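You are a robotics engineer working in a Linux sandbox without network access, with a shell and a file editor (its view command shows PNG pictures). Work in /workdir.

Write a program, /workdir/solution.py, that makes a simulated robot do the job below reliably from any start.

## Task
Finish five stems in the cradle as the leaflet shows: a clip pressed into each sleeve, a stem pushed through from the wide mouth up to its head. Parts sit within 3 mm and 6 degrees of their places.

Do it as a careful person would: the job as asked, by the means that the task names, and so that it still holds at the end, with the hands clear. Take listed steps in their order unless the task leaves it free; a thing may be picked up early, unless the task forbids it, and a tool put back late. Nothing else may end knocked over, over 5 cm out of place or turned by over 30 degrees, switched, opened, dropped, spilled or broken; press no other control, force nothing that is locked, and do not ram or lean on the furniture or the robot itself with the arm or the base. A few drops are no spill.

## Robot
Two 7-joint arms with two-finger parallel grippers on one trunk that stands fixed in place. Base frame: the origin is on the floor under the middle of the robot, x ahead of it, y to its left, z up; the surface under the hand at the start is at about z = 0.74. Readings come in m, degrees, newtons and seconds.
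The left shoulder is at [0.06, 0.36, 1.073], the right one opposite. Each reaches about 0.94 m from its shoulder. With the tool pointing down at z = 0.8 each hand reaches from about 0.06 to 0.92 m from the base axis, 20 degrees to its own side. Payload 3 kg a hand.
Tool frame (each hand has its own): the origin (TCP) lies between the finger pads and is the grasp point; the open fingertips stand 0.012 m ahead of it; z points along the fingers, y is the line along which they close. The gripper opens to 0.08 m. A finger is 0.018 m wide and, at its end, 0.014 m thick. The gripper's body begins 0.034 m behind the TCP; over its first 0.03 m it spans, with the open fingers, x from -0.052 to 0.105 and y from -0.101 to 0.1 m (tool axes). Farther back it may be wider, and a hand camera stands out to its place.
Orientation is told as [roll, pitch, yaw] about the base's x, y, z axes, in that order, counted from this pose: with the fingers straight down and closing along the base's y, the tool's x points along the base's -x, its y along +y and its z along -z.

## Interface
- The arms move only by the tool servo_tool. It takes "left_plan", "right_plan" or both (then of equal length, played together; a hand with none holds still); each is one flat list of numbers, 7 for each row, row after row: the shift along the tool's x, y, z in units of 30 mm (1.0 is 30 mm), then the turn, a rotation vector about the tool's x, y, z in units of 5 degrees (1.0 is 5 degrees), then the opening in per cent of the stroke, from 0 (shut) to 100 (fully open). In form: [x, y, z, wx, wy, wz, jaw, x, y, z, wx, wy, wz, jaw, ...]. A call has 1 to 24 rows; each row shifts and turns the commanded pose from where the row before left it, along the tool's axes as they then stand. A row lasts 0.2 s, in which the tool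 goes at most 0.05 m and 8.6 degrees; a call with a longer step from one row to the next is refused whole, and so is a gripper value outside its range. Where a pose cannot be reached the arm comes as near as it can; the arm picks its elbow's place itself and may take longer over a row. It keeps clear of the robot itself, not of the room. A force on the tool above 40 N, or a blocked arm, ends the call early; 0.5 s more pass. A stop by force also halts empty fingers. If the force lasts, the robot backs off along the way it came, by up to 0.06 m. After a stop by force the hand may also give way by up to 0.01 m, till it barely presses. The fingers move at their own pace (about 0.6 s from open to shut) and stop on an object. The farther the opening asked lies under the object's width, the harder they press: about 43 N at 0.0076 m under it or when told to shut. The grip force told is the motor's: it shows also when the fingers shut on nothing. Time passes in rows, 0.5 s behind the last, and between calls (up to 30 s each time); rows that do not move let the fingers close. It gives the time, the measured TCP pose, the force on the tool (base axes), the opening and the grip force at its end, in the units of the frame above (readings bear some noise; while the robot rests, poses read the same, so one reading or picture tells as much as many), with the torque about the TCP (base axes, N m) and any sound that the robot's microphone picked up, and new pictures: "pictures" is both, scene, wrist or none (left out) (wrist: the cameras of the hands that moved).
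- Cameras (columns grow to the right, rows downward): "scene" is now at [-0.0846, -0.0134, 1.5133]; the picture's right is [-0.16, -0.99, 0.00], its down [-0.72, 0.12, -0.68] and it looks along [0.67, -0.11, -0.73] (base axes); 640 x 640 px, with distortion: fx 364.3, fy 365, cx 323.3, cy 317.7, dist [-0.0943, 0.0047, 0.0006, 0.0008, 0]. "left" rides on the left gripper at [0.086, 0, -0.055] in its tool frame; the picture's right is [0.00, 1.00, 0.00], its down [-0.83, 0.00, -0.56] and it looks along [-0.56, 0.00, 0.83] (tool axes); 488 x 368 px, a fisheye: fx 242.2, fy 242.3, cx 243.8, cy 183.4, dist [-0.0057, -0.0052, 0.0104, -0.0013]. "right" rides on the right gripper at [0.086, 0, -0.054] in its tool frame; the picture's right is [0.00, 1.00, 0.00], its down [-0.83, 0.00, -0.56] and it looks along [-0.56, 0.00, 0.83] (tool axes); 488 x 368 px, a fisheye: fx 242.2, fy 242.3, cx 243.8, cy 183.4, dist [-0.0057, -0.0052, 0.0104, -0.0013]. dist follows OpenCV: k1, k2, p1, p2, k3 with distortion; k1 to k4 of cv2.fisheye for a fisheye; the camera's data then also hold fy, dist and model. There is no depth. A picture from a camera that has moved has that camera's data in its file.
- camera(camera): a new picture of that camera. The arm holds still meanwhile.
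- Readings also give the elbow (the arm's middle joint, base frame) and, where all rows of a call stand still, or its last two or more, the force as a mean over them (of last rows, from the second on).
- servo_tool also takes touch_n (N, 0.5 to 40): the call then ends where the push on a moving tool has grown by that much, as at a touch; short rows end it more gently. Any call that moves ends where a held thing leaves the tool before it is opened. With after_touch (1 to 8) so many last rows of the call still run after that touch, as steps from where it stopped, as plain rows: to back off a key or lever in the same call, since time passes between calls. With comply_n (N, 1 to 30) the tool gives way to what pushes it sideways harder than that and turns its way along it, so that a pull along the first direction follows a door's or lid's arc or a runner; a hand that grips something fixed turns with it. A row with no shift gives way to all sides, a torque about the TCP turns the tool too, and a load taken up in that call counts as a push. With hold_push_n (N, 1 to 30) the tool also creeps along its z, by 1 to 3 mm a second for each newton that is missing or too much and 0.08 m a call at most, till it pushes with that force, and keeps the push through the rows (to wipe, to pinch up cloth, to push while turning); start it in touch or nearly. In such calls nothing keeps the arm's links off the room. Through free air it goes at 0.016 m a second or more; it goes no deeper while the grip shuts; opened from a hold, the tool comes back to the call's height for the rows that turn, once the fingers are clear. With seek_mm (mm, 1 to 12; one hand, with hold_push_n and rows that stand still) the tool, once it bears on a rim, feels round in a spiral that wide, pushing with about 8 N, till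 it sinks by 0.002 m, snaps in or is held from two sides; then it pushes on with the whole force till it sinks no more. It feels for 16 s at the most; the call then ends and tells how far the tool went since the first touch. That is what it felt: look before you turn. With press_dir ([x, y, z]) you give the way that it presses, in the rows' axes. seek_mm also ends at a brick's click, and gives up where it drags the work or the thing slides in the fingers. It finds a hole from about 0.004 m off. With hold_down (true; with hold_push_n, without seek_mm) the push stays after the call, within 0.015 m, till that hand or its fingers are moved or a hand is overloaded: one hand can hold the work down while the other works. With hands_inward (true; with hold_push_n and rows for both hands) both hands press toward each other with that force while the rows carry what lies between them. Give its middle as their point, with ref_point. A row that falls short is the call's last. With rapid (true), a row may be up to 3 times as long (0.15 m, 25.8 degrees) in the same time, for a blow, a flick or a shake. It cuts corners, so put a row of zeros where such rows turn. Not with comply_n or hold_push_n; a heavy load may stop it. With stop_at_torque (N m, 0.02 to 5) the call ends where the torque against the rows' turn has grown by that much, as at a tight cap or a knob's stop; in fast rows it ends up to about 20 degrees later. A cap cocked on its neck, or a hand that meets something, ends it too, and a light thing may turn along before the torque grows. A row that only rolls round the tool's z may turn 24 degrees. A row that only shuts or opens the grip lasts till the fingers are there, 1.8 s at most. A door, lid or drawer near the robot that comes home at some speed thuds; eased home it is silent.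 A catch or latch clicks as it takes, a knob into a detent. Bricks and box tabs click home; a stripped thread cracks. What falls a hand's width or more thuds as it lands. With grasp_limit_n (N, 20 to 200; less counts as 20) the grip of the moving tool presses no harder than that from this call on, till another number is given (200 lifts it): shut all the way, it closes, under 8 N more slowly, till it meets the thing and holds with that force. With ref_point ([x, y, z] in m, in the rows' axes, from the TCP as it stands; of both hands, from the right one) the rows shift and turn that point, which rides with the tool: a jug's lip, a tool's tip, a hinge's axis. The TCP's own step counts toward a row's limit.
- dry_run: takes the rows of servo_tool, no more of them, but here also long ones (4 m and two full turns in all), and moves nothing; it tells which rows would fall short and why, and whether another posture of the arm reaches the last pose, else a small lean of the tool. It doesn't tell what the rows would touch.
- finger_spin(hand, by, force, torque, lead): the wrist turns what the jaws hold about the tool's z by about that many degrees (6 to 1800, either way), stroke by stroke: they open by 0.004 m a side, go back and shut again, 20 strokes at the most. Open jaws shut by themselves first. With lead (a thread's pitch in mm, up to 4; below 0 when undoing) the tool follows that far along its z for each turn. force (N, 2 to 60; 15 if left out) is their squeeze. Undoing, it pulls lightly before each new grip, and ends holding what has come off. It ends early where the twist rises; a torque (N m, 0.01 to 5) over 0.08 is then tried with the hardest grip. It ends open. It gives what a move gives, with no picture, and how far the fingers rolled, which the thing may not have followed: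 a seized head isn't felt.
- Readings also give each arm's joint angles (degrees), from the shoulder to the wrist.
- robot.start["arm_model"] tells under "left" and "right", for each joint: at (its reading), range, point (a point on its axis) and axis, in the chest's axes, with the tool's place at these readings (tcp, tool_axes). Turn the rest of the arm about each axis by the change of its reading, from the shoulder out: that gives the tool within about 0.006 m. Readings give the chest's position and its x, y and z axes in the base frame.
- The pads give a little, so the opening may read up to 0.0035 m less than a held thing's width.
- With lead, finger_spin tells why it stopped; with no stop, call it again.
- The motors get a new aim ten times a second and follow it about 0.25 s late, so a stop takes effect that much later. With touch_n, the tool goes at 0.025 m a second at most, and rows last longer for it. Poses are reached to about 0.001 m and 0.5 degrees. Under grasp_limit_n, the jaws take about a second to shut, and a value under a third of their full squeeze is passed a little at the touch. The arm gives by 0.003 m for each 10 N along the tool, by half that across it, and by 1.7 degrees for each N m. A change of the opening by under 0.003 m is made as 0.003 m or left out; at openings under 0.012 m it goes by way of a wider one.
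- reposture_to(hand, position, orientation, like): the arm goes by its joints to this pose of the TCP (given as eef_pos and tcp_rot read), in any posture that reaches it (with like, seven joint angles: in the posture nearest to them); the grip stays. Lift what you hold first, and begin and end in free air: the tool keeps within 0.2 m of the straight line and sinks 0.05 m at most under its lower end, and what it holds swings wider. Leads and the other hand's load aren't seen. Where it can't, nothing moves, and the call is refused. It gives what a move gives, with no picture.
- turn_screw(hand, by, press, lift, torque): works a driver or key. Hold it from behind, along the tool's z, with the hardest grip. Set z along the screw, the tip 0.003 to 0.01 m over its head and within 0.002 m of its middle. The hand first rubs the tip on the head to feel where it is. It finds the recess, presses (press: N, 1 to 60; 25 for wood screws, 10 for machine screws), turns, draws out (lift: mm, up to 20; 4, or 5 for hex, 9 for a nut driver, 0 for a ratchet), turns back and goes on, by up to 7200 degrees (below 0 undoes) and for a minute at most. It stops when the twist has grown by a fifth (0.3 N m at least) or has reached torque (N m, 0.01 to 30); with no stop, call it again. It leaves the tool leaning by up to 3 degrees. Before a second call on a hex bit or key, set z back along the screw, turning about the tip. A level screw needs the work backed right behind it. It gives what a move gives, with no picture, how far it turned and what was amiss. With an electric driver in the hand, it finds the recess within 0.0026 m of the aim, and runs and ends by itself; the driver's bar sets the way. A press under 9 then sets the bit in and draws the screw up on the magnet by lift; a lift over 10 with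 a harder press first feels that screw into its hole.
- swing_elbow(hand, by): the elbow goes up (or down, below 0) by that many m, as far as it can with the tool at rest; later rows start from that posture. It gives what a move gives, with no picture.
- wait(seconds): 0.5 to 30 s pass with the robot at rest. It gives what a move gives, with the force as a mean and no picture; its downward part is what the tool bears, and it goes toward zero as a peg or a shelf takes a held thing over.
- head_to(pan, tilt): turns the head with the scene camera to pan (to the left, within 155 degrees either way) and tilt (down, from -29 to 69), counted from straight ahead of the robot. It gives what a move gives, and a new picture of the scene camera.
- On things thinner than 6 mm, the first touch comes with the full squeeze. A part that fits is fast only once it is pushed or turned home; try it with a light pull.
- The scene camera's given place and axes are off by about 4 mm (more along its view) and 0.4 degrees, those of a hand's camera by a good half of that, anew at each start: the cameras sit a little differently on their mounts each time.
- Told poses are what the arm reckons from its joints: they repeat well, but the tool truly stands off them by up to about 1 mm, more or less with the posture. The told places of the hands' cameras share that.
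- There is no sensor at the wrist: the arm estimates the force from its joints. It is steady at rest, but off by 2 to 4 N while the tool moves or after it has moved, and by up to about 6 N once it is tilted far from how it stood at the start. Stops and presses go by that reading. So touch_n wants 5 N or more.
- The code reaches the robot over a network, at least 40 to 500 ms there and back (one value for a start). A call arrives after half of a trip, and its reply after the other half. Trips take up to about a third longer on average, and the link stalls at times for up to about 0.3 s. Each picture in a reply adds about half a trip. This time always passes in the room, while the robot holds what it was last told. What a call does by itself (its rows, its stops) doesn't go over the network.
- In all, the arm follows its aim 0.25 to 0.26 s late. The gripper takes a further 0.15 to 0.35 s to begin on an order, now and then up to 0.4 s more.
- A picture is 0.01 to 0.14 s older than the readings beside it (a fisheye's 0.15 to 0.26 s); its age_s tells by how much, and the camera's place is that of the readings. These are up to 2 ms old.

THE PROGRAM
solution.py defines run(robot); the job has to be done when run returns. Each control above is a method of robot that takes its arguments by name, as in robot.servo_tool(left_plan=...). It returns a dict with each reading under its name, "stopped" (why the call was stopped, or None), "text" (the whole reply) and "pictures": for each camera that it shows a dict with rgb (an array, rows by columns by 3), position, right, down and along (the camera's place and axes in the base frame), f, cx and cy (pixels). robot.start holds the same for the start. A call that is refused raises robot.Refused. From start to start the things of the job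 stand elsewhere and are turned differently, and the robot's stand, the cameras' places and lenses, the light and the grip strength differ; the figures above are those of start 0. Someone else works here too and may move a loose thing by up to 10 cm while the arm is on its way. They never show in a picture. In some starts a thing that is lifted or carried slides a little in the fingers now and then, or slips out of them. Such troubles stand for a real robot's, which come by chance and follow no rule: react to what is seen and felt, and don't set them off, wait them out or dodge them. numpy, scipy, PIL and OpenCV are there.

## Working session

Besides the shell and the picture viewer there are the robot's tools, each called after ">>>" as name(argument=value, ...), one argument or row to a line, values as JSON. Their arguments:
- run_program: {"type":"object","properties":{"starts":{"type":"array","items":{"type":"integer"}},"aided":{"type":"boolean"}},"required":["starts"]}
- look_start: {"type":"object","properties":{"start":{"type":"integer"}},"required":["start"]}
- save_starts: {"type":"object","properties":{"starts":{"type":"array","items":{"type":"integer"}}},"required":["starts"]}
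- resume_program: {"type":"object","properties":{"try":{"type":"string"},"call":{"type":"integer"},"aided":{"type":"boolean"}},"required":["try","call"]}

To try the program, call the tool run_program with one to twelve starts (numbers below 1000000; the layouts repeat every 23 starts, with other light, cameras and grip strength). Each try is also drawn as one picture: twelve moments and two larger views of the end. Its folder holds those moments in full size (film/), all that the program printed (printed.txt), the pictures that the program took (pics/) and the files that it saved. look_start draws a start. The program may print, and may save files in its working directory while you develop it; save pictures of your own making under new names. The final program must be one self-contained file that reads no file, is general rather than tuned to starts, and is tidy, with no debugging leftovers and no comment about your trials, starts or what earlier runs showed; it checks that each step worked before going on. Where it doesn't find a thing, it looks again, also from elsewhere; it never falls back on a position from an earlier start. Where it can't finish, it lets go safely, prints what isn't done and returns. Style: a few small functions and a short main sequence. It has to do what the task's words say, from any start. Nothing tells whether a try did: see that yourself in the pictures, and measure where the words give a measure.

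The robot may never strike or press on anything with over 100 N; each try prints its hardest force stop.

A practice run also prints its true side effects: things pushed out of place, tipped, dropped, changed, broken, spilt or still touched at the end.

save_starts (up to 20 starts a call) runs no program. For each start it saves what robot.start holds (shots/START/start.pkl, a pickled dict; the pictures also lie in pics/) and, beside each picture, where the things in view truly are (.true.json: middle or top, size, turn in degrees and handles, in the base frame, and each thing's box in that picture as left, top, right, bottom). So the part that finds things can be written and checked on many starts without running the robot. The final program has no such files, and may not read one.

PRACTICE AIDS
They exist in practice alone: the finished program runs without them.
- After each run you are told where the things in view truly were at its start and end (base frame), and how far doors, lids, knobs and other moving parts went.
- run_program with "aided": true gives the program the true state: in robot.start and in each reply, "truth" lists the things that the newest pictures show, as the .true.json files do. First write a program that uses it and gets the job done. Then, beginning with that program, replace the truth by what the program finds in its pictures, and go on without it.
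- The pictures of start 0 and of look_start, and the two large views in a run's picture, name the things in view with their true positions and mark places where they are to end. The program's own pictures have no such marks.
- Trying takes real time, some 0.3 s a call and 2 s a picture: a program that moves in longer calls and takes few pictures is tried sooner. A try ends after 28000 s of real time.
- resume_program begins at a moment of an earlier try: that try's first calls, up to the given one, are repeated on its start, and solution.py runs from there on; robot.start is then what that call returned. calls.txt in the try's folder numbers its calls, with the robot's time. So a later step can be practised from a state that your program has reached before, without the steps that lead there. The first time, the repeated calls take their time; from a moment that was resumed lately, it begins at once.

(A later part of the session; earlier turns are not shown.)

>>> run_program(
  starts=[64,65,66,67,68,69,70,71,72,73,74,75],
)

```text
start 64: the program ran to its end; ended at 1551 s after 924 calls; force stops 1, the hardest at 40 N; side effects: none; picture: runs/063_start64/film.png
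truly, at the start (base frame, m): bare sleeve middle [0.807, 0.313, 0.748], turned 1.0 degrees; bare stem middle [0.828, -0.153, 0.755], turned 3.0 degrees; bare sleeve middle [0.588, 0.361, 0.748], turned 156.0 degrees; bare stem middle [0.829, -0.189, 0.755], turned 1.0 degrees; bare sleeve middle [0.888, 0.397, 0.748], turned 146.0 degrees; bare stem middle [0.829, -0.225, 0.755], turned 0.0 degrees; bare sleeve middle [0.719, 0.333, 0.748], turned -98.0 degrees; bare stem middle [0.829, -0.26, 0.755], turned -1.0 degrees; bare sleeve middle [0.848, -0.078, 0.748], turned -30.0 degrees; bare stem middle [0.83, -0.296, 0.755], turned -3.0 degrees; roller clip middle [0.555, 0.237, 0.742], turned -20.0 degrees; roller clip middle [0.636, -0.004, 0.742], turned -66.0 degrees; tied white cord middle [0.664, -0.237, 0.745]; tied white cord middle [0.663, -0.272, 0.744]; tied white cord middle [0.664, -0.202, 0.745]; tied white cord middle [0.663, -0.305, 0.744]
truly, at the end (base frame, m): bare sleeve middle [0.815, 0.034, 0.776], turned 89.0 degrees; bare stem middle [0.86, 0.085, 0.774], turned 90.0 degrees; bare sleeve middle [0.86, 0.034, 0.776], turned 90.0 degrees; bare stem middle [0.816, 0.085, 0.774], turned 89.0 degrees; bare sleeve middle [0.725, 0.034, 0.776], turned 90.0 degrees; bare stem middle [0.77, 0.085, 0.774], turned 91.0 degrees; bare sleeve middle [0.77, 0.034, 0.776], turned 91.0 degrees; bare stem middle [0.725, 0.085, 0.774], turned 91.0 degrees; bare sleeve middle [0.68, 0.034, 0.776], turned 90.0 degrees; bare stem middle [0.68, 0.085, 0.774], turned 90.0 degrees; roller clip middle [0.68, 0.036, 0.784], turned 91.0 degrees; roller clip middle [0.77, 0.036, 0.784], turned 90.0 degrees; roller clip middle [0.86, 0.036, 0.784], turned 90.0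 degrees; roller clip middle [0.815, 0.036, 0.784], turned 89.0 degrees; roller clip middle [0.725, 0.036, 0.784], turned 90.0 degrees; flat brown box right lid wing middle [0.614, 0.601, 0.741], turned to 0.0 degrees (shut 90.0, open 0.0)
truly, parts that move: white tip turns from 0 (shut) to 90 (open) degrees: -5 at the start, -5 to -5 on the way, -5 at the end; white tip turns from 0 (shut) to 90 (open) degrees: 8 at the start, 8 to 8 on the way, 8 at the end; white tip turns from 0 (shut) to 90 (open) degrees: 3 at the start, 3 to 3 on the way, 3 at the end; white tip turns from 0 (shut) to 90 (open) degrees: 4 at the start, -28.3 to 8 on the way, -1.8 at the end; white tip turns from 0 (shut) to 90 (open) degrees: 4 at the start, 4 to 4 on the way, 4 at the end; white tip turns from 0 (shut) to 90 (open) degrees: -7 at the start, -7 to -7 on the way, -7 at the end; flat brown box right lid wing turns from 90 (shut) to 0 (open) degrees: 0 at the start, 0 to 0 on the way, 0 at the end; flat brown box right back ear turns from 90 (shut) to 0 (open) degrees: 0 at the start, 0 to 0 on the way, 0 at the end

start 65: the program ran to its end; ended at 1539 s after 831 calls; force stops 0; side effects: none; picture: runs/063_start65/film.png
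truly, at the start (base frame, m): bare sleeve middle [0.608, 0.345, 0.748], turned -75.0 degrees; bare stem middle [0.761, -0.146, 0.755], turned 16.0 degrees; bare sleeve middle [0.727, 0.303, 0.748], turned 70.0 degrees; bare stem middle [0.769, -0.181, 0.755], turned 14.0 degrees; bare sleeve middle [0.718, 0.407, 0.748], turned 80.0 degrees; bare stem middle [0.777, -0.216, 0.755], turned 13.0 degrees; bare sleeve middle [0.878, 0.272, 0.748], turned -5.0 degrees; bare stem middle [0.785, -0.251, 0.755], turned 12.0 degrees; bare sleeve middle [0.614, 0.241, 0.748], turned -110.0 degrees; bare stem middle [0.793, -0.286, 0.755], turned 10.0 degrees; tied white cord middle [0.605, -0.198, 0.745]; tied white cord middle [0.611, -0.23, 0.745]; tied white cord middle [0.618, -0.264, 0.745]; tied white cord middle [0.625, -0.299, 0.744]; tied white cord middle [0.632, -0.33, 0.744]; stem rest middle [0.79, -0.213, 0.746], turned -77.0 degrees
truly, at the end (base frame, m): bare sleeve middle [0.725, 0.034, 0.776], turned 91.0 degrees; bare stem middle [0.86, 0.085, 0.774], turned 90.0 degrees; bare sleeve middle [0.68, 0.033, 0.776], turned 90.0 degrees; bare stem middle [0.815, 0.085, 0.774], turned 90.0 degrees; bare sleeve middle [0.815, 0.034, 0.776], turned 90.0 degrees; bare stem middle [0.77, 0.085, 0.774], turned 91.0 degrees; bare sleeve middle [0.77, 0.034, 0.776], turned 90.0 degrees; bare stem middle [0.724, 0.084, 0.774], turned 91.0 degrees; bare sleeve middle [0.86, 0.034, 0.776], turned 90.0 degrees; bare stem middle [0.68, 0.085, 0.774], turned 90.0 degrees; roller clip middle [0.725, 0.036, 0.784], turned 91.0 degrees; roller clip middle [0.815, 0.036, 0.784], turned 90.0 degrees; roller clip middle [0.68, 0.035, 0.784], turned 90.0 degrees; roller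 clip middle [0.86, 0.036, 0.784], turned 91.0 degrees; roller clip middle [0.77, 0.036, 0.784], turned 90.0 degrees; flat brown box right lid wing middle [0.615, 0.6, 0.741], turned to 0.0 degrees (shut 90.0, open 0.0)
truly, parts that move: flat brown box right lid wing turns from 90 (shut) to 0 (open) degrees: 0 at the start, 0 to 0 on the way, 0 at the end; white tip turns from 0 (shut) to 90 (open) degrees: -5 at the start, -5 to -5 on the way, -5 at the end; white tip turns from 0 (shut) to 90 (open) degrees: 8 at the start, 8 to 8 on the way, 8 at the end; white tip turns from 0 (shut) to 90 (open) degrees: 3 at the start, 3 to 3 on the way, 3 at the end; white tip turns from 0 (shut) to 90 (open) degrees: 4 at the start, 4 to 4 on the way, 4 at the end; white tip turns from 0 (shut) to 90 (open) degrees: -7 at the start, -7 to -7 on the way, -7 at the end; flat brown box lid flap turns from 90 (shut) to 0 (open) degrees: 0 at the start, 0 to 0 on the way, 0 at the end; white tip turns from 0 (shut) to 90 (open) degrees: 4 at the start, -19.6 to 9.1 on the way, -8 at the end

start 66: the program ran to its end; ended at 1284 s after 742 calls; force stops 0; side effects: none; picture: runs/063_start66/film.png
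truly, at the start (base frame, m): bare sleeve middle [0.589, 0.33, 0.748], turned 29.0 degrees; bare stem middle [0.775, -0.064, 0.755], turned -9.0 degrees; bare sleeve middle [0.635, 0.468, 0.748], turned 158.0 degrees; bare stem middle [0.768, -0.099, 0.755], turned -11.0 degrees; bare sleeve middle [0.818, 0.376, 0.748], turned 160.0 degrees; bare stem middle [0.76, -0.134, 0.755], turned -12.0 degrees; bare sleeve middle [0.687, 0.274, 0.748], turned 7.0 degrees; bare stem middle [0.753, -0.169, 0.755], turned -13.0 degrees; bare sleeve middle [0.793, 0.289, 0.748], turned -44.0 degrees; bare stem middle [0.746, -0.204, 0.755], turned -15.0 degrees; roller clip middle [0.561, -0.096, 0.742], turned 59.0 degrees; roller clip middle [0.582, -0.033, 0.742], turned -46.0 degrees; roller clip middle [0.612, 0.251, 0.742], turned -96.0 degrees; tied white cord middle [0.581, -0.177, 0.744]; tied white cord middle [0.588, -0.146, 0.744]; tied white cord middle [0.596, -0.112, 0.745]
truly, at the end (base frame, m): bare sleeve middle [0.77, 0.084, 0.776], turned 90.0 degrees; bare stem middle [0.859, 0.135, 0.774], turned 90.0 degrees; bare sleeve middle [0.86, 0.084, 0.776], turned 90.0 degrees; bare stem middle [0.815, 0.135, 0.774], turned 90.0 degrees; bare sleeve middle [0.725, 0.084, 0.776], turned 90.0 degrees; bare stem middle [0.77, 0.135, 0.774], turned 90.0 degrees; bare sleeve middle [0.815, 0.084, 0.776], turned 90.0 degrees; bare stem middle [0.726, 0.135, 0.774], turned 90.0 degrees; bare sleeve middle [0.68, 0.084, 0.776], turned 90.0 degrees; bare stem middle [0.68, 0.135, 0.774], turned 90.0 degrees; roller clip middle [0.68, 0.086, 0.784], turned 90.0 degrees; roller clip middle [0.815, 0.086, 0.784], turned 90.0 degrees; roller clip middle [0.86, 0.086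, 0.784], turned 90.0 degrees; roller clip middle [0.725, 0.086, 0.784], turned 90.0 degrees; roller clip middle [0.77, 0.086, 0.784], turned 90.0 degrees; flat brown box right lid wing middle [0.614, 0.651, 0.741], turned to 0.0 degrees (shut 90.0, open 0.0)
truly, parts that move: white tip turns from 0 (shut) to 90 (open) degrees: -5 at the start, -5 to -5 on the way, -5 at the end; white tip turns from 0 (shut) to 90 (open) degrees: 8 at the start, 8 to 8 on the way, 8 at the end; white tip turns from 0 (shut) to 90 (open) degrees: 3 at the start, 3 to 3 on the way, 3 at the end; white tip turns from 0 (shut) to 90 (open) degrees: -7 at the start, -7 to -7 on the way, -7 at the end; white tip turns from 0 (shut) to 90 (open) degrees: 4 at the start, 4 to 4 on the way, 4 at the end; flat brown box right lid wing turns from 90 (shut) to 0 (open) degrees: 0 at the start, 0 to 0 on the way, 0 at the end; flat brown box lid flap turns from 90 (shut) to 0 (open) degrees: 0 at the start, 0 to 0 on the way, 0 at the end; flat brown box lid turns from 90 (shut) to 0 (open) degrees: 0 at the start, 0 to 0 on the way, 0 at the end

start 67: the program ran to its end; ended at 1511 s after 764 calls; force stops 0; side effects: none; picture: runs/063_start67/film.png
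truly, at the start (base frame, m): bare sleeve middle [0.598, 0.216, 0.748], turned -168.0 degrees; bare stem middle [0.81, -0.158, 0.755], turned 4.0 degrees; bare sleeve middle [0.774, 0.398, 0.748], turned 42.0 degrees; bare stem middle [0.81, -0.194, 0.755], turned 2.0 degrees; bare sleeve middle [0.781, 0.269, 0.748], turned 10.0 degrees; bare stem middle [0.81, -0.229, 0.755], turned 1.0 degrees; bare sleeve middle [0.723, 0.207, 0.748], turned 159.0 degrees; bare stem middle [0.811, -0.265, 0.755], turned 0.0 degrees; bare sleeve middle [0.854, 0.432, 0.748], turned 87.0 degrees; bare stem middle [0.811, -0.301, 0.755], turned -2.0 degrees; roller clip middle [0.584, 0.3, 0.742], turned 155.0 degrees; roller clip middle [0.535, 0.23, 0.742], turned -36.0 degrees; clip bar middle [0.597, 0.083, 0.746], turned -90.0 degrees; tied white cord middle [0.645, -0.278, 0.744]; tied white cord middle [0.644, -0.31, 0.744]; tied white cord middle [0.645, -0.242, 0.745]
truly, at the end (base frame, m): bare sleeve middle [0.86, 0.034, 0.776], turned 90.0 degrees; bare stem middle [0.86, 0.085, 0.774], turned 90.0 degrees; bare sleeve middle [0.68, 0.034, 0.776], turned 90.0 degrees; bare stem middle [0.815, 0.085, 0.774], turned 90.0 degrees; bare sleeve middle [0.725, 0.034, 0.776], turned 91.0 degrees; bare stem middle [0.77, 0.085, 0.774], turned 91.0 degrees; bare sleeve middle [0.77, 0.034, 0.776], turned 91.0 degrees; bare stem middle [0.724, 0.085, 0.774], turned 91.0 degrees; bare sleeve middle [0.815, 0.034, 0.776], turned 90.0 degrees; bare stem middle [0.68, 0.085, 0.774], turned 90.0 degrees; roller clip middle [0.86, 0.036, 0.784], turned 90.0 degrees; roller clip middle [0.77, 0.036, 0.784], turned 91.0 degrees; roller clip middle [0.68, 0.036, 0.784], turned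 90.0 degrees; roller clip middle [0.815, 0.036, 0.784], turned 91.0 degrees; roller clip middle [0.725, 0.036, 0.784], turned 91.0 degrees; flat brown box right lid wing middle [0.614, 0.601, 0.741], turned to 0.0 degrees (shut 90.0, open 0.0)
truly, parts that move: flat brown box right lid wing turns from 90 (shut) to 0 (open) degrees: 0 at the start, 0 to 0 on the way, 0 at the end; white tip turns from 0 (shut) to 90 (open) degrees: -5 at the start, -20.6 to 8 on the way, -0.2 at the end; flat brown box lid flap turns from 90 (shut) to 0 (open) degrees: 0 at the start, 0 to 0 on the way, 0 at the end; flat brown box left lid wing turns from 90 (shut) to 0 (open) degrees: 0 at the start, 0 to 0 on the way, 0 at the end; flat brown box lid turns from 90 (shut) to 0 (open) degrees: 0 at the start, 0 to 0 on the way, 0 at the end; flat brown box right back ear turns from 90 (shut) to 0 (open) degrees: 0 at the start, 0 to 0 on the way, 0 at the end

start 68: the program ran to its end; ended at 1951 s after 1217 calls; force stops 0; side effects: none; picture: runs/063_start68/film.png
truly, at the start (base frame, m): bare sleeve middle [0.616, 0.36, 0.748], turned 116.0 degrees; bare stem middle [0.709, -0.095, 0.755], turned 14.0 degrees; bare sleeve middle [0.709, 0.422, 0.748], turned 66.0 degrees; bare stem middle [0.716, -0.13, 0.755], turned 12.0 degrees; bare sleeve middle [0.743, 0.297, 0.748], turned 172.0 degrees; bare stem middle [0.722, -0.165, 0.755], turned 11.0 degrees; bare sleeve middle [0.902, 0.451, 0.748], turned 30.0 degrees; bare stem middle [0.729, -0.201, 0.755], turned 10.0 degrees; bare sleeve middle [0.696, 0.353, 0.748], turned 174.0 degrees; bare stem middle [0.736, -0.236, 0.755], turned 8.0 degrees; tied white cord middle [0.557, -0.172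, 0.744]; tied white cord middle [0.552, -0.141, 0.744]; tied white cord middle [0.562, -0.207, 0.744]; tied white cord middle [0.567, -0.242, 0.744]; tied white cord middle [0.573, -0.273, 0.744]; clip bar middle [0.597, 0.133, 0.746], turned -90.0 degrees
truly, at the end (base frame, m): bare sleeve middle [0.77, 0.084, 0.776], turned 91.0 degrees; bare stem middle [0.861, 0.135, 0.774], turned 90.0 degrees; bare sleeve middle [0.68, 0.084, 0.776], turned 90.0 degrees; bare stem middle [0.816, 0.135, 0.774], turned 89.0 degrees; bare sleeve middle [0.86, 0.084, 0.776], turned 90.0 degrees; bare stem middle [0.68, 0.135, 0.774], turned 90.0 degrees; bare sleeve middle [0.725, 0.084, 0.776], turned 90.0 degrees; bare stem middle [0.77, 0.135, 0.774], turned 90.0 degrees; bare sleeve middle [0.815, 0.084, 0.776], turned 89.0 degrees; bare stem middle [0.725, 0.135, 0.774], turned 90.0 degrees; roller clip middle [0.77, 0.086, 0.784], turned 91.0 degrees; roller clip middle [0.815, 0.086, 0.784], turned 89.0 degrees; roller clip middle [0.86, 0.086, 0.784], turned 90.0 degrees; roller clip middle [0.725, 0.086, 0.784], turned 90.0 degrees; roller clip middle [0.68, 0.086, 0.784], turned 90.0 degrees; flat brown box right lid wing middle [0.614, 0.651, 0.741], turned to 0.0 degrees (shut 90.0, open 0.0)
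truly, parts that move: flat brown box right lid wing turns from 90 (shut) to 0 (open) degrees: 0 at the start, 0 to 0 on the way, 0 at the end; white tip turns from 0 (shut) to 90 (open) degrees: -5 at the start, -5 to -5 on the way, -5 at the end; white tip turns from 0 (shut) to 90 (open) degrees: 8 at the start, 8 to 8 on the way, 8 at the end; white tip turns from 0 (shut) to 90 (open) degrees: 3 at the start, 3 to 3 on the way, 3 at the end; white tip turns from 0 (shut) to 90 (open) degrees: -7 at the start, -7 to -7 on the way, -7 at the end; white tip turns from 0 (shut) to 90 (open) degrees: 4 at the start, 4 to 4 on the way, 4 at the end; flat brown box lid flap turns from 90 (shut) to 0 (open) degrees: 0 at the start, 0 to 0 on the way, 0 at the end; white tip turns from 0 (shut) to 90 (open) degrees: 4 at the start, -64.6 to 64.1 on the way, 9.1 at the end

start 69: the program ran to its end; ended at 1513 s after 822 calls; force stops 0; side effects: none; picture: runs/063_start69/film.png
truly, at the start (base frame, m): bare sleeve middle [0.587, 0.191, 0.748], turned 5.0 degrees; bare stem middle [0.7, -0.21, 0.755], turned 6.0 degrees; bare sleeve middle [0.587, 0.114, 0.748], turned 165.0 degrees; bare stem middle [0.702, -0.245, 0.755], turned 4.0 degrees; bare sleeve middle [0.849, 0.142, 0.748], turned -135.0 degrees; bare stem middle [0.704, -0.281, 0.755], turned 3.0 degrees; bare sleeve middle [0.725, 0.118, 0.748], turned -28.0 degrees; bare stem middle [0.706, -0.317, 0.755], turned 2.0 degrees; bare sleeve middle [0.795, 0.307, 0.748], turned 124.0 degrees; bare stem middle [0.708, -0.353, 0.755], turned 0.0 degrees; roller clip middle [0.652, -0.14, 0.742], turned -170.0 degrees; roller clip middle [0.644, -0.055, 0.742], turned 171.0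 degrees; tied white cord middle [0.54, -0.301, 0.74]; tied white cord middle [0.539, -0.266, 0.741]; tied white cord middle [0.541, -0.336, 0.74]; tied white cord middle [0.538, -0.235, 0.741]
truly, at the end (base frame, m): bare sleeve middle [0.86, -0.066, 0.776], turned 90.0 degrees; bare stem middle [0.859, -0.015, 0.774], turned 90.0 degrees; bare sleeve middle [0.725, -0.066, 0.776], turned 90.0 degrees; bare stem middle [0.814, -0.015, 0.774], turned 90.0 degrees; bare sleeve middle [0.815, -0.066, 0.776], turned 90.0 degrees; bare stem middle [0.769, -0.015, 0.774], turned 91.0 degrees; bare sleeve middle [0.77, -0.066, 0.776], turned 91.0 degrees; bare stem middle [0.724, -0.015, 0.774], turned 90.0 degrees; bare sleeve middle [0.681, -0.066, 0.776], turned 90.0 degrees; bare stem middle [0.68, -0.015, 0.774], turned 90.0 degrees; roller clip middle [0.815, -0.064, 0.784], turned 90.0 degrees; roller clip middle [0.86, -0.064, 0.784], turned 90.0 degrees; roller clip middle [0.681, -0.064, 0.784], turned 90.0 degrees; roller clip middle [0.725, -0.064, 0.784], turned 91.0 degrees; roller clip middle [0.77, -0.064, 0.784], turned 91.0 degrees; flat brown box right back ear middle [0.604, 0.6, 0.741], turned to 0.0 degrees (shut 90.0, open 0.0)
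truly, parts that move: white tip turns from 0 (shut) to 90 (open) degrees: 3 at the start, -31.4 to 9.8 on the way, 2.1 at the end; white tip turns from 0 (shut) to 90 (open) degrees: -5 at the start, -5 to -5 on the way, -5 at the end; white tip turns from 0 (shut) to 90 (open) degrees: 8 at the start, 8 to 8 on the way, 8 at the end; white tip turns from 0 (shut) to 90 (open) degrees: 3 at the start, 3 to 3 on the way, 3 at the end; white tip turns from 0 (shut) to 90 (open) degrees: 4 at the start, 4 to 4 on the way, 4 at the end; white tip turns from 0 (shut) to 90 (open) degrees: -7 at the start, -7 to -7 on the way, -7 at the end; flat brown box right back ear turns from 90 (shut) to 0 (open) degrees: 0 at the start, 0 to 0 on the way, 0 at the end; flat brown box lid flap turns from 90 (shut) to 0 (open) degrees: 0 at the start, 0 to 0 on the way, 0 at the end

start 70: the program ran to its end; ended at 1360 s after 796 calls; force stops 0; side effects: none; picture: runs/063_start70/film.png
truly, at the start (base frame, m): bare sleeve middle [0.703, 0.214, 0.748], turned -141.0 degrees; bare stem middle [0.747, -0.2, 0.755], turned -2.0 degrees; bare sleeve middle [0.74, 0.365, 0.748], turned -48.0 degrees; bare stem middle [0.744, -0.235, 0.755], turned -4.0 degrees; bare sleeve middle [0.85, 0.322, 0.748], turned -2.0 degrees; bare stem middle [0.741, -0.271, 0.755], turned -5.0 degrees; bare sleeve middle [0.589, 0.257, 0.748], turned -165.0 degrees; bare stem middle [0.738, -0.307, 0.755], turned -6.0 degrees; bare sleeve middle [0.823, 0.198, 0.748], turned -94.0 degrees; bare stem middle [0.735, -0.342, 0.755], turned -8.0 degrees; roller clip middle [0.629, -0.125, 0.742], turned 143.0 degrees; clip bar middle [0.597, 0.033, 0.746], turned -90.0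 degrees; tied white cord middle [0.583, -0.202, 0.745]; tied white cord middle [0.579, -0.234, 0.745]; tied white cord middle [0.575, -0.269, 0.745]; tied white cord middle [0.571, -0.304, 0.744]
truly, at the end (base frame, m): bare sleeve middle [0.68, -0.016, 0.776], turned 91.0 degrees; bare stem middle [0.86, 0.035, 0.774], turned 90.0 degrees; bare sleeve middle [0.815, -0.016, 0.776], turned 91.0 degrees; bare stem middle [0.815, 0.035, 0.774], turned 91.0 degrees; bare sleeve middle [0.725, -0.016, 0.776], turned 91.0 degrees; bare stem middle [0.771, 0.035, 0.774], turned 90.0 degrees; bare sleeve middle [0.86, -0.016, 0.776], turned 90.0 degrees; bare stem middle [0.725, 0.035, 0.774], turned 91.0 degrees; bare sleeve middle [0.77, -0.016, 0.776], turned 90.0 degrees; bare stem middle [0.68, 0.035, 0.774], turned 90.0 degrees; roller clip middle [0.725, -0.014, 0.784], turned 91.0 degrees; roller clip middle [0.86, -0.014, 0.784], turned 90.0 degrees; roller clip middle [0.77, -0.014, 0.784], turned 91.0 degrees; roller clip middle [0.815, -0.014, 0.784], turned 91.0 degrees; roller clip middle [0.68, -0.014, 0.784], turned 91.0 degrees; flat brown box right lid wing middle [0.614, 0.551, 0.741], turned to 0.0 degrees (shut 90.0, open 0.0)
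truly, parts that move: flat brown box right lid wing turns from 90 (shut) to 0 (open) degrees: 0 at the start, 0 to 0 on the way, 0 at the end; flat brown box right back ear turns from 90 (shut) to 0 (open) degrees: 0 at the start, 0 to 0 on the way, 0 at the end; white tip turns from 0 (shut) to 90 (open) degrees: 8 at the start, 8 to 8 on the way, 8 at the end; white tip turns from 0 (shut) to 90 (open) degrees: -5 at the start, -5 to -5 on the way, -5 at the end; white tip turns from 0 (shut) to 90 (open) degrees: 3 at the start, 3 to 3 on the way, 3 at the end; white tip turns from 0 (shut) to 90 (open) degrees: -7 at the start, -7 to -7 on the way, -7 at the end; white tip turns from 0 (shut) to 90 (open) degrees: 4 at the start, 4 to 4 on the way, 4 at the end; white tip turns from 0 (shut) to 90 (open) degrees: 4 at the start, -25.7 to 8 on the way, -2.9 at the end

start 71: the program ran to its end; ended at 1842 s after 930 calls; force stops 0; side effects: none; picture: runs/063_start71/film.png
truly, at the start (base frame, m): bare sleeve middle [0.585, 0.289, 0.748], turned -20.0 degrees; bare stem middle [0.701, -0.081, 0.755], turned 19.0 degrees; bare sleeve middle [0.913, 0.423, 0.748], turned 54.0 degrees; bare stem middle [0.711, -0.115, 0.755], turned 17.0 degrees; bare sleeve middle [0.636, 0.45, 0.748], turned -141.0 degrees; bare stem middle [0.721, -0.149, 0.755], turned 16.0 degrees; bare sleeve middle [0.716, 0.28, 0.748], turned 165.0 degrees; bare stem middle [0.731, -0.184, 0.755], turned 15.0 degrees; bare sleeve middle [0.683, 0.376, 0.748], turned -169.0 degrees; bare stem middle [0.741, -0.218, 0.755], turned 13.0 degrees; roller clip middle [0.566, -0.016, 0.742], turned -7.0 degrees; roller clip middle [0.577, 0.017, 0.742], turned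 49.0 degrees; tied white cord middle [0.549, -0.141, 0.744]; tied white cord middle [0.557, -0.172, 0.744]; tied white cord middle [0.565, -0.206, 0.745]; tied white cord middle [0.574, -0.24, 0.744]
truly, at the end (base frame, m): bare sleeve middle [0.815, 0.084, 0.776], turned 90.0 degrees; bare stem middle [0.861, 0.135, 0.774], turned 90.0 degrees; bare sleeve middle [0.725, 0.084, 0.776], turned 91.0 degrees; bare stem middle [0.815, 0.135, 0.774], turned 90.0 degrees; bare sleeve middle [0.68, 0.084, 0.776], turned 90.0 degrees; bare stem middle [0.77, 0.135, 0.774], turned 90.0 degrees; bare sleeve middle [0.86, 0.084, 0.776], turned 90.0 degrees; bare stem middle [0.725, 0.135, 0.774], turned 91.0 degrees; bare sleeve middle [0.77, 0.084, 0.776], turned 90.0 degrees; bare stem middle [0.68, 0.135, 0.774], turned 90.0 degrees; roller clip middle [0.68, 0.086, 0.784], turned 91.0 degrees; roller clip middle [0.815, 0.086, 0.784], turned 91.0 degrees; roller clip middle [0.86, 0.086, 0.784], turned 90.0 degrees; roller clip middle [0.77, 0.086, 0.784], turned 91.0 degrees; roller clip middle [0.725, 0.086, 0.784], turned 91.0 degrees; flat brown box right lid wing middle [0.614, 0.651, 0.741], turned to 0.0 degrees (shut 90.0, open 0.0)
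truly, parts that move: white tip turns from 0 (shut) to 90 (open) degrees: -5 at the start, -20.1 to 12.7 on the way, -2.4 at the end; white tip turns from 0 (shut) to 90 (open) degrees: -5 at the start, -5 to -5 on the way, -5 at the end; white tip turns from 0 (shut) to 90 (open) degrees: 8 at the start, 8 to 8 on the way, 8 at the end; white tip turns from 0 (shut) to 90 (open) degrees: 3 at the start, 3 to 3 on the way, 3 at the end; white tip turns from 0 (shut) to 90 (open) degrees: -7 at the start, -7 to -7 on the way, -7 at the end; white tip turns from 0 (shut) to 90 (open) degrees: 4 at the start, 4 to 4 on the way, 4 at the end; flat brown box right lid wing turns from 90 (shut) to 0 (open) degrees: 0 at the start, 0 to 0 on the way, 0 at the end; flat brown box lid flap turns from 90 (shut) to 0 (open) degrees: 0 at the start, 0 to 0 on the way, 0 at the end

start 72: the program ran to its end; ended at 1441 s after 885 calls; force stops 0; side effects: none; picture: runs/063_start72/film.png
truly, at the start (base frame, m): bare sleeve middle [0.741, 0.369, 0.748], turned -170.0 degrees; bare stem middle [0.741, -0.073, 0.755], turned -9.0 degrees; bare sleeve middle [0.606, 0.259, 0.748], turned 20.0 degrees; bare stem middle [0.733, -0.108, 0.755], turned -11.0 degrees; bare sleeve middle [0.669, 0.427, 0.748], turned -99.0 degrees; bare stem middle [0.726, -0.143, 0.755], turned -12.0 degrees; bare sleeve middle [0.652, 0.321, 0.748], turned 165.0 degrees; bare stem middle [0.719, -0.178, 0.755], turned -13.0 degrees; bare sleeve middle [0.79, 0.259, 0.748], turned 165.0 degrees; bare stem middle [0.712, -0.213, 0.755], turned -15.0 degrees; tied white cord middle [0.562, -0.121, 0.744]; tied white cord middle [0.554, -0.155, 0.743]; tied white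 cord middle [0.57, -0.087, 0.745]; tied white cord middle [0.547, -0.186, 0.742]; tied white cord middle [0.577, -0.056, 0.745]; stem rest middle [0.739, -0.146, 0.746], turned -102.0 degrees
truly, at the end (base frame, m): bare sleeve middle [0.815, 0.033, 0.776], turned 90.0 degrees; bare stem middle [0.761, -0.367, 0.744], turned 0.0 degrees; bare sleeve middle [0.68, 0.034, 0.776], turned 90.0 degrees; bare stem middle [0.761, -0.401, 0.744], turned -1.0 degrees; bare sleeve middle [0.77, 0.032, 0.776], turned 90.0 degrees; bare stem middle [0.76, -0.435, 0.744], turned 0.0 degrees; bare sleeve middle [0.86, 0.032, 0.776], turned 90.0 degrees; bare stem middle [0.762, -0.471, 0.744], turned 0.0 degrees; bare sleeve middle [0.725, 0.032, 0.776], turned 90.0 degrees; bare stem middle [0.761, -0.506, 0.744], turned 0.0 degrees; roller clip middle [0.68, 0.036, 0.784], turned 90.0 degrees; roller clip middle [0.725, 0.034, 0.784], turned 90.0 degrees; roller clip middle [0.77, 0.034, 0.784], turned 90.0 degrees; roller clip middle [0.815, 0.035, 0.784], turned 90.0 degrees; tied white cord middle [0.59, -0.506, 0.742]; tied white cord middle [0.593, -0.468, 0.742]
truly, parts that move: flat brown box right lid wing turns from 90 (shut) to 0 (open) degrees: 0 at the start, 0 to 0 on the way, 0 at the end; white tip turns from 0 (shut) to 90 (open) degrees: -5 at the start, -6.4 to 8.9 on the way, 4.5 at the end; white tip turns from 0 (shut) to 90 (open) degrees: -5 at the start, -5 to -5 on the way, -5 at the end; white tip turns from 0 (shut) to 90 (open) degrees: 8 at the start, 8 to 8 on the way, 8 at the end; white tip turns from 0 (shut) to 90 (open) degrees: 3 at the start, 3 to 3 on the way, 3 at the end; white tip turns from 0 (shut) to 90 (open) degrees: -7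 at the start, -7 to -7 on the way, -7 at the end; white tip turns from 0 (shut) to 90 (open) degrees: 4 at the start, 4 to 4 on the way, 4 at the end; flat brown box lid flap turns from 90 (shut) to 0 (open) degrees: 0 at the start, 0 to 0 on the way, 0 at the end
Not finished: no stem could be taken. Not in place: 5 stem(s).

start 73: the program ran to its end; ended at 1345 s after 1105 calls; force stops 0; side effects: none; picture: runs/063_start73/film.png
truly, at the start (base frame, m): bare sleeve middle [0.612, 0.29, 0.748], turned 143.0 degrees; bare stem middle [0.794, -0.162, 0.755], turned -6.0 degrees; bare sleeve middle [0.549, -0.072, 0.748], turned 87.0 degrees; bare stem middle [0.788, -0.198, 0.755], turned -8.0 degrees; bare sleeve middle [0.617, 0.191, 0.748], turned -8.0 degrees; bare stem middle [0.783, -0.233, 0.755], turned -9.0 degrees; bare sleeve middle [0.858, 0.133, 0.748], turned 154.0 degrees; bare stem middle [0.777, -0.269, 0.755], turned -10.0 degrees; bare sleeve middle [0.845, 0.253, 0.748], turned -103.0 degrees; bare stem middle [0.772, -0.304, 0.755], turned -12.0 degrees; roller clip middle [0.592, 0.115, 0.742], turned -10.0 degrees; roller clip middle [0.719, 0.213, 0.742], turned 83.0 degrees; roller clip middle [0.662, -0.006, 0.75], turned -22.0 degrees; tied white cord middle [0.624, -0.185, 0.745]; tied white cord middle [0.63, -0.153, 0.744]; tied white cord middle [0.618, -0.219, 0.745]
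truly, at the end (base frame, m): bare sleeve middle [0.815, -0.067, 0.776], turned 90.0 degrees; bare stem middle [0.794, -0.162, 0.755], turned -6.0 degrees; bare sleeve middle [0.68, -0.067, 0.776], turned 90.0 degrees; bare stem middle [0.788, -0.198, 0.755], turned -8.0 degrees; bare sleeve middle [0.771, -0.069, 0.777], turned 91.0 degrees; bare stem middle [0.783, -0.233, 0.755], turned -9.0 degrees; bare sleeve middle [0.86, -0.067, 0.776], turned 90.0 degrees; bare stem middle [0.777, -0.269, 0.755], turned -10.0 degrees; bare sleeve middle [0.725, -0.068, 0.776], turned 90.0 degrees; bare stem middle [0.772, -0.304, 0.755], turned -12.0 degrees; roller clip middle [0.592, 0.115, 0.742], turned -10.0 degrees; roller clip middle [0.777, 0.23, 0.742], turned 60.0 degrees; roller clip middle [0.719, 0.213, 0.742], turned 83.0 degrees; roller clip middle [0.662, -0.006, 0.75], turned -22.0 degrees; flat brown box right back ear middle [0.605, 0.599, 0.741], turned to 0.0 degrees (shut 90.0, open 0.0); flat brown box right lid wing middle [0.615, 0.5, 0.741], turned to 0.0 degrees (shut 90.0, open 0.0)
truly, parts that move: flat brown box right back ear turns from 90 (shut) to 0 (open) degrees: 0 at the start, 0 to 0 on the way, 0 at the end; flat brown box right lid wing turns from 90 (shut) to 0 (open) degrees: 0 at the start, 0 to 0 on the way, 0 at the end; white tip turns from 0 (shut) to 90 (open) degrees: -5 at the start, -5 to 4 on the way, 4 at the end; white tip turns from 0 (shut) to 90 (open) degrees: -5 at the start, -5 to -5 on the way, -5 at the end; white tip turns from 0 (shut) to 90 (open) degrees: 8 at the start, 8 to 8 on the way, 8 at the end; white tip turns from 0 (shut) to 90 (open) degrees: 3 at the start, 3 to 3 on the way, 3 at the end;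 white tip turns from 0 (shut) to 90 (open) degrees: -7 at the start, -7 to -7 on the way, -7 at the end; white tip turns from 0 (shut) to 90 (open) degrees: 4 at the start, 4 to 4 on the way, 4 at the end
Not finished: the sleeve step keeps going wrong. Not in place: 1 sleeve(s), 5 clip(s), 5 stem(s).

start 74: the program ran to its end; ended at 1403 s after 790 calls; force stops 0; side effects: none; picture: runs/063_start74/film.png
truly, at the start (base frame, m): bare sleeve middle [0.72, 0.22, 0.748], turned -178.0 degrees; bare stem middle [0.666, -0.158, 0.755], turned 2.0 degrees; bare sleeve middle [0.874, 0.272, 0.748], turned -33.0 degrees; bare stem middle [0.666, -0.193, 0.755], turned 0.0 degrees; bare sleeve middle [0.704, 0.283, 0.748], turned 90.0 degrees; bare stem middle [0.665, -0.229, 0.755], turned -1.0 degrees; bare sleeve middle [0.583, 0.269, 0.748], turned -74.0 degrees; bare stem middle [0.665, -0.265, 0.755], turned -2.0 degrees; bare sleeve middle [0.784, 0.323, 0.748], turned 39.0 degrees; bare stem middle [0.664, -0.301, 0.755], turned -4.0 degrees; tied white cord middle [0.514, -0.169, 0.722]; tied white cord middle [0.515, -0.2, 0.72]; tied white cord middle [0.514, -0.234, 0.718]; tied white cord middle [0.515, -0.268, 0.715]; tied white cord middle [0.515, -0.299, 0.713]; stem rest middle [0.679, -0.229, 0.746], turned -91.0 degrees
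truly, at the end (base frame, m): bare sleeve middle [0.77, 0.034, 0.776], turned 90.0 degrees; bare stem middle [0.86, 0.085, 0.774], turned 90.0 degrees; bare sleeve middle [0.68, 0.034, 0.776], turned 91.0 degrees; bare stem middle [0.815, 0.085, 0.774], turned 90.0 degrees; bare sleeve middle [0.815, 0.034, 0.776], turned 90.0 degrees; bare stem middle [0.77, 0.085, 0.774], turned 90.0 degrees; bare sleeve middle [0.86, 0.034, 0.776], turned 90.0 degrees; bare stem middle [0.726, 0.085, 0.774], turned 90.0 degrees; bare sleeve middle [0.725, 0.034, 0.776], turned 90.0 degrees; bare stem middle [0.68, 0.085, 0.774], turned 90.0 degrees; roller clip middle [0.68, 0.036, 0.784], turned 91.0 degrees; roller clip middle [0.815, 0.036, 0.784], turned 90.0 degrees; roller clip middle [0.86, 0.036, 0.784], turned 90.0 degrees; roller clip middle [0.725, 0.036, 0.784], turned 90.0 degrees; roller clip middle [0.77, 0.036, 0.784], turned 90.0 degrees; flat brown box right lid wing middle [0.615, 0.6, 0.741], turned to 0.0 degrees (shut 90.0, open 0.0)
truly, parts that move: flat brown box right lid wing turns from 90 (shut) to 0 (open) degrees: 0 at the start, 0 to 0 on the way, 0 at the end; white tip turns from 0 (shut) to 90 (open) degrees: 8 at the start, 8 to 8 on the way, 8 at the end; white tip turns from 0 (shut) to 90 (open) degrees: -5 at the start, -5 to -5 on the way, -5 at the end; white tip turns from 0 (shut) to 90 (open) degrees: 3 at the start, 3 to 3 on the way, 3 at the end; white tip turns from 0 (shut) to 90 (open) degrees: -7 at the start, -7 to -7 on the way, -7 at the end; white tip turns from 0 (shut) to 90 (open) degrees: 4 at the start, 4 to 4 on the way, 4 at the end; flat brown box lid flap turns from 90 (shut) to 0 (open) degrees: 0 at the start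, 0 to 0 on the way, 0 at the end; white tip turns from 0 (shut) to 90 (open) degrees: 4 at the start, -27.5 to 15.1 on the way, 4.4 at the end

start 75: the program ran to its end; ended at 1598 s after 902 calls; force stops 0; side effects: none; picture: runs/063_start75/film.png
truly, at the start (base frame, m): bare sleeve middle [0.741, 0.288, 0.748], turned 89.0 degrees; bare stem middle [0.754, -0.134, 0.755], turned 11.0 degrees; bare sleeve middle [0.635, -0.067, 0.748], turned 175.0 degrees; bare stem middle [0.759, -0.17, 0.755], turned 9.0 degrees; bare sleeve middle [0.67, 0.366, 0.748], turned 70.0 degrees; bare stem middle [0.764, -0.205, 0.755], turned 8.0 degrees; bare sleeve middle [0.804, 0.25, 0.748], turned -68.0 degrees; bare stem middle [0.769, -0.241, 0.755], turned 7.0 degrees; bare sleeve middle [0.794, 0.435, 0.748], turned -58.0 degrees; bare stem middle [0.774, -0.276, 0.755], turned 5.0 degrees; roller clip middle [0.644, 0.291, 0.742], turned -80.0 degrees; roller clip middle [0.57, 0.223, 0.742], turned -121.0 degrees; roller clip middle [0.657, 0.086, 0.75], turned -87.0 degrees; tied white cord middle [0.602, -0.24, 0.745]; tied white cord middle [0.598, -0.205, 0.745]; tied white cord middle [0.606, -0.275, 0.744]
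truly, at the end (base frame, m): bare sleeve middle [0.815, 0.034, 0.776], turned 90.0 degrees; bare stem middle [0.86, 0.085, 0.774], turned 90.0 degrees; bare sleeve middle [0.86, 0.034, 0.776], turned 90.0 degrees; bare stem middle [0.815, 0.085, 0.774], turned 90.0 degrees; bare sleeve middle [0.77, 0.034, 0.776], turned 90.0 degrees; bare stem middle [0.769, 0.085, 0.774], turned 90.0 degrees; bare sleeve middle [0.725, 0.034, 0.776], turned 90.0 degrees; bare stem middle [0.725, 0.085, 0.774], turned 90.0 degrees; bare sleeve middle [0.68, 0.034, 0.776], turned 90.0 degrees; bare stem middle [0.68, 0.085, 0.774], turned 90.0 degrees; roller clip middle [0.86, 0.036, 0.784], turned 91.0 degrees; roller clip middle [0.725, 0.036, 0.784], turned 91.0 degrees; roller clip middle [0.68, 0.036, 0.784], turned 90.0 degrees; roller clip middle [0.77, 0.036, 0.784], turned 91.0 degrees; roller clip middle [0.815, 0.036, 0.784], turned 91.0 degrees; flat brown box right lid wing middle [0.614, 0.601, 0.741], turned to 0.0 degrees (shut 90.0, open 0.0)
truly, parts that move: white tip turns from 0 (shut) to 90 (open) degrees: -5 at the start, -5 to -5 on the way, -5 at the end; white tip turns from 0 (shut) to 90 (open) degrees: 8 at the start, 8 to 8 on the way, 8 at the end; white tip turns from 0 (shut) to 90 (open) degrees: 3 at the start, 3 to 3 on the way, 3 at the end; white tip turns from 0 (shut) to 90 (open) degrees: -7 at the start, -7 to -7 on the way, -7 at the end; white tip turns from 0 (shut) to 90 (open) degrees: 4 at the start, 4 to 4 on the way, 4 at the end; flat brown box right lid wing turns from 90 (shut) to 0 (open) degrees: 0 at the start, 0 to 0 on the way, 0 at the end; flat brown box right back ear turns from 90 (shut) to 0 (open) degrees: 0 at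 the start, 0 to 0 on the way, 0 at the end; flat brown box lid flap turns from 90 (shut) to 0 (open) degrees: 0 at the start, 0 to 0 on the way, 0 at the end
```

```bash
cd /workdir && ls runs/063_start72 runs/063_start73 && ls runs/063_start72/pics | wc -l && cat tmp/f.sh && cat src/g_steps.py
```

```text
runs/063_start72:
calls.txt
film
film.png
pics
printed.txt
solution.py

runs/063_start73:
calls.txt
film
film.png
pics
printed.txt
solution.py
208
f () 
{ 
    awk -v a=$2 -v b=$3 '{n=substr($1,2)+0; if(n>=a&&n<=b)print}' runs/$1/notes.txt | sed 's/J \[[^]]*\]//' | cut -c1-200
}
g () 
{ 
    grep "##" runs/$1/notes.txt | awk -v a=$2 -v b=$3 '{n=substr($1,2)+0; if(n>=a&&n<=b)print}' | cut -c1-170
}
h() { grep "##" runs/$1/notes.txt | awk -v a=$2 -v b=$3 '{n=substr($1,2)+0; if(n>=a&&n<=b)print}' | grep -vE "## (in_hand|recover|MISHAP|seat_sleeve|press True|drag)" | sed -E 's/## //; s/ [0-9]+s$//; s/np.float64//g; s/array//; s/ +/ /g; s/\[ /[/g; s/roller //; s/inspect //' | cut -c1-125; }


# ---------------------------------------------------------------- sleeves and clips

def sight_perch(rig, above, sleeve):
    """Where it is in doubt whether a sleeve lies flat, the hand that saw it from above looks from a side, too."""
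    if sleeve.score > 0.58 and not rig.bench.on_uneven_ground(sleeve) and not rig.bench.doubt(sleeve):
        return sleeve
    side = rig.look_at(sleeve.p, grid((0, -40, 40), (-90, 90), (150, 180)) @ turn('z', sleeve.yaw).T, [above.hand])
    return perched(above, side, sleeve) if side else sleeve


def inspect(rig, part, hands=None):
    """Looks closely at a part, twice if it is not as expected. Gives it as it lies (None if it is gone) and the hand that saw it."""
    bench, kind = rig.bench, part.kind.split()[0]
    for attempt in range(4):
        aside = np.random.uniform(-7, 7, 3) * min(bench.doubt(part) + attempt, 2)
        view = rig.look_down(part.p + aside, [80, 95, 110, 130, 160, 200] if kind == 'clip' else [160, 190, 230], hands)
        bench.things = [thing for thing in bench.things if thing is not part]
        near = [seen for seen in (bench.dark_parts(view) if view else []) if seen.kind == kind and apart(seen.p, part.p) < 45]
        if not near:
            break
        expected, seen = part, min(near, key=lambda seen: apart(seen.p, part.p) - 30 * seen.score)
        part = read_clip(view, seen) if kind == 'clip' else read_sleeve(view, seen, bench.clipped_astray())
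        as_expected = apart(part.p, expected.p) < 12 and part.kind in (kind, expected.kind)
        if as_expected and kind == 'sleeve':
            part = sight_perch(rig, view, part)
        if part.score < 0.3 and (as_expected or kind == 'clip'):
            break
        bench.note([part])
        if as_expected:
            return part, view.hand
    rig.note_all([rig.look_down(part.p, [230, 270])])
    return None, None


def plan(rig, part, goals, hands):
    """The next move for a part: straight on if that is safe enough, else to a better place."""
    heights, doubt = rig.bench.heights(part), rig.bench.doubt(part)
    if rig.bench.in_a_gap(part):
        return Room(rig.bench.leaflet, doubt).rake(hands, part, rig.bench.cradle)
    if on_block(part):
        heights[heights == POSTS] -= 8
    room = Room(heights, doubt)
    move = room.straight(hands, part, goals)
    if move.cost < 4:
        return move
    spots = rig.bench.free_spots(part)[:60:6]
    moves = [room.aside(sorted(rig.hands, key=lambda other: other is not hand), part, goals, spots) for hand in hands]
    move = min(moves + [replace(move, cost=move.cost + 2)], key=cost_of)
    if 'clip' in part.kind and move.cost > 8 - 3 * doubt:
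        return min([replace(move, cost=move.cost + 3 * doubt)] + room.drag(hands, part), key=cost_of)
    return move


def take(rig, move):
    """Grips the part and lifts it; True if the jaws hold it."""
    hand, (p, angles) = move.hand, move.start
    if not rig.travel(hand, p, angles, jaw=move.grasp.opening) or not hand.lower(p):
        return False
    hand.grip(0, grasp_limit_n=30)
    move.start = hand.p, angles_of(hand.axes, angles[0])
    move.end[0][2] += hand.p[2] - p[2]
    hand.rise(25, step=10)
    if hand.holds():
        rig.bench.things.remove(move.part)
    return hand.holds()


def touch_down(hand, places):
    """Lowers the hand to the first of these places that it gets down to."""
    for p in places:
        if hand.lower(p):
            return True
        hand.rise(3)
    return False


def drag(rig, move):
    """Slides the part under a fingertip; where the finger catches, it is tried a little to each side."""
    hand, (p, angles), stroke = move.hand, move.start, move.end[0] - move.start[0]
    dodges = np.outer((0, -1.3, 1.3, -2.4, 2.4), unit(np.cross(UP, stroke)))
    if rig.travel(hand, p, angles, jaw=move.grasp.opening) and touch_down(hand, p + dodges):
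        hand.rise(-3, step=1.5)
        start = hand.aim
        for dodge in dodges:
            done = max((hand.p - p) @ unit(stroke) - 2, 0) * unit(stroke)
            if hand.follow([(start + dodge + way, hand.angles) for way in (done, stroke)], step=4, rest=1, touch_n=18):
                break
        else:
            move.goal = replace(move.part, p=move.part.p + (hand.p - p) * [1, 1, 0])
        rig.bench.things.remove(move.part)
        rig.bench.note([move.goal])
    hand.rise(20, step=10)


def set_down(rig, move):
    rig.carry(move.hand, *move.end)
    move.hand.lower(move.end[0])
    move.hand.let_go()
    rig.bench.note([move.goal])


def size_up(rig, part, goals):
    """The next move for a part, as the hand that is to make it sees the part; None if it is gone or cannot be moved."""
    part, seer = inspect(rig, part)
    move = part and plan(rig, part, goals, rig.hands)
    if part and move.hand is not seer and move.cost < np.inf:
        part, seer = inspect(rig, part, [move.hand])
        move = part and plan(rig, part, goals, [seer])
    return move if part and move.cost < np.inf else None


def fetch(rig, kind, goals):
    """Gets a part into a hand that can set it in one of the goals, moving it about first if need be."""
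    bench, move = rig.bench, None
    for search in range(5):
        for _ in range(9):
            if not bench.loose(kind):
                break
            part = move.goal if move and move.goal in bench.things else max(bench.loose(kind), key=bench.promise)
            move = size_up(rig, part, goals)
            if move and move.slides:
                bench.setbacks.append(move.part.p)
                drag(rig, move)
            elif not move or not take(rig, move):
                bench.setbacks.append(move.part.p if move else part.p)
            elif move.goal in goals:
                return move
            else:
                set_down(rig, move)
        rig.note_all(rig.sweep(np.array([45, 100, 0]) * (-1) ** search, 190))
    raise Unfinished(f'no {kind} could be taken')


def in_hand(view, move):
    """The held part as the picture shows it; the jaws have centred it, so it can only be off to their side."""
    held = replace(move.goal, p=move.goal.p + view.tcp - move.end[0])
    return view.fit(held, [0, 5, 0])


def seat_sleeve(rig, stations):
    """Sets a sleeve in one of these stations. Till it is seen to lie between the lips, the jaws centre it anew."""
    seats = [station.seat for station in stations]
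    move = fetch(rig, 'sleeve', seats)
    hand, station = move.hand, stations[seats.index(move.goal)]
    rig.carry(hand, *move.end)
    view = hand.look()
    p = hand.p + rig.bench.seat_in(view, station).p - in_hand(view, move).p
    for play in (1.2, 1.4, 2):
        if hand.lower(p) and not hand.holds():
            hand.grip(0)
        hand.let_go()
        station.sleeve = rig.bench.sleeve_in(hand.look(), station, play)
        if station.sleeve:
            return
        hand.grip(80)
    raise Mishap


def press_clip(rig, stations):
    """Presses a clip into the sleeve of one of these stations, till it is heard to snap in."""
    pockets = [pocket_of(station.sleeve) for station in stations]
    move = fetch(rig, 'clip', pockets)
    hand, (p, angles), station = move.hand, move.end, stations[pockets.index(move.goal)]
    rig.carry(hand, p + heading(angles[0]) * (22 - 29 * np.tan(np.radians(53 - angles[1]))), angles)
    view = hand.look()
    pocket, held, snaps = pocket_of(view.fit(station.sleeve, [3, 3, 2])), in_hand(view, move), hand.snaps
    for target in pocket.at([(0, 0, 0), (0, -1, 0), (0, 1, 0), (1.3, 0, 0), (-1.3, 0, 0)]):
        hand.settle(view.tcp + target - held.p + 3 * UP, 0.45)
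        hand.rise(-3, step=1.5)
        if hand.press(snaps):
            hand.grip(23)
        station.clip = hand.snaps > snaps
        if station.clip:
            return hand.rise(20, step=10)
        hand.grip(0)
        hand.rise(5)
    raise Mishap


def lay_down(rig, hand):
    """Lays the sleeve or clip that a hand holds on a free spot of the table."""
    spots = rig.bench.free_spots(Thing('sleeve' if hand.gap > 13 else 'clip', hand.p, 0)) + 16 * UP
    costs = rig.room(hand).cost(hand, spots, np.tile(hand.angles, (len(spots), 1)), 80)
    spot = spots[np.argmin(costs + np.arange(len(spots)) / 50)]
    if rig.travel(hand, spot, hand.angles):
        hand.lower(spot - 12 * UP)
    hand.let_go()


def steady(rig, sleeve):
    """Holds a sleeve down in its seat with the left hand's fingertip, clear of the right hand's lane."""
    hand, heights = rig.left, rig.bench.heights()
    paint(heights, sleeve.at(grid((-400, -100), (-130, 130), [400])))
    move = Room(heights).cheapest([hand], sleeve, (PRESSES, replace(sleeve, p=sleeve.at([2, 0, 19]))))
    p, angles = move.start
    if move.cost == np.inf or not rig.travel(hand, p, angles, jaw=0):
        return rig.park(hand)
    if hand.lower(p - 7 * UP):
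        hand.rise(-3.5, step=1.5)


def rub(rig, sleeve, shifts):
    """Moves a fingertip through these shifts, in the sleeve's axes, while it bears on the sleeve's clip."""
    steady(rig, sleeve)
    rig.left.follow([(rig.left.aim + sleeve.at(shift) - sleeve.p, rig.left.angles) for shift in shifts], step=1.5, rest=1)
    rig.left.rise(20, step=10)


def brush(rig, move):
    """Moves a finger slowly from the move's start to its end, so that it turns what it meets."""
    hand, (p, angles) = move.hand, move.start
    if move.cost < np.inf and rig.travel(hand, p, angles, jaw=move.grasp.opening) and hand.lower(p):
        hand.follow([(hand.aim + move.end[0] - p + rise * UP, hand.angles) for rise in (0, 7)], step=1.5)
    hand.rise(20, step=10)


def set_upright(rig, sleeve, side):
    """Turns a sleeve that has rolled over in its seat upright again: a pad pushes its pocket on top, a fingertip settles it."""
    stages = [(NUDGES, Thing('pad', sleeve.at([1.5, side * off, 3]), sleeve.yaw - side * 90)) for off in (13.5, 6)]
    brush(rig, Room(np.maximum(rig.bench.fixed, rig.bench.leaflet)).cheapest(rig.hands, sleeve, *stages))
    rub(rig, sleeve, [(0, -side * by, 0) for by in (4, -2, 0)])


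def check_sleeve(rig, station):
    """Looks at a seated sleeve; with a clip in it, it is put right where it lies. Else it may count as loose again."""
    for attempt in range(2 + 2 * station.clip):
        view = rig.look_down(station.seat.p, np.array([130, 160, 200]) + 30 * (attempt % 2))
        seen = view and rig.bench.sleeve_in(view, station, 9)
        if not seen:
            continue
        back = seen.local(rig.bench.seat_in(view, station).p)[0]
        if abs(back) < 2 + 0.3 * attempt and read_sleeve(view, seen, station.clip) is seen:
            break
        if station.clip and (side := rolled_over(view, seen)):
            set_upright(rig, seen, side)
        elif station.clip:
            rub(rig, seen, [(back + 2 * np.sign(back), 0, 0), (back, 0, 0)])
        seen = None
    station.sleeve = seen
    rig.note_all([view])


def check_sleeves(rig):
    for station in rig.bench.stations:
        if station.sleeve and not station.stem:
            check_sleeve(rig, station)


def recover(rig):
    """Lays down what a hand still holds, and looks round for what was laid down, lost or pushed aside."""
    hand = min(rig.hands, key=lambda hand: hand.p[2])
    if hand.holds():
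        lay_down(rig, hand)
    rig.note_all([rig.look_down(np.r_[hand.p[:2], TABLE], [190, 230, 270])])
    check_sleeves(rig)
```

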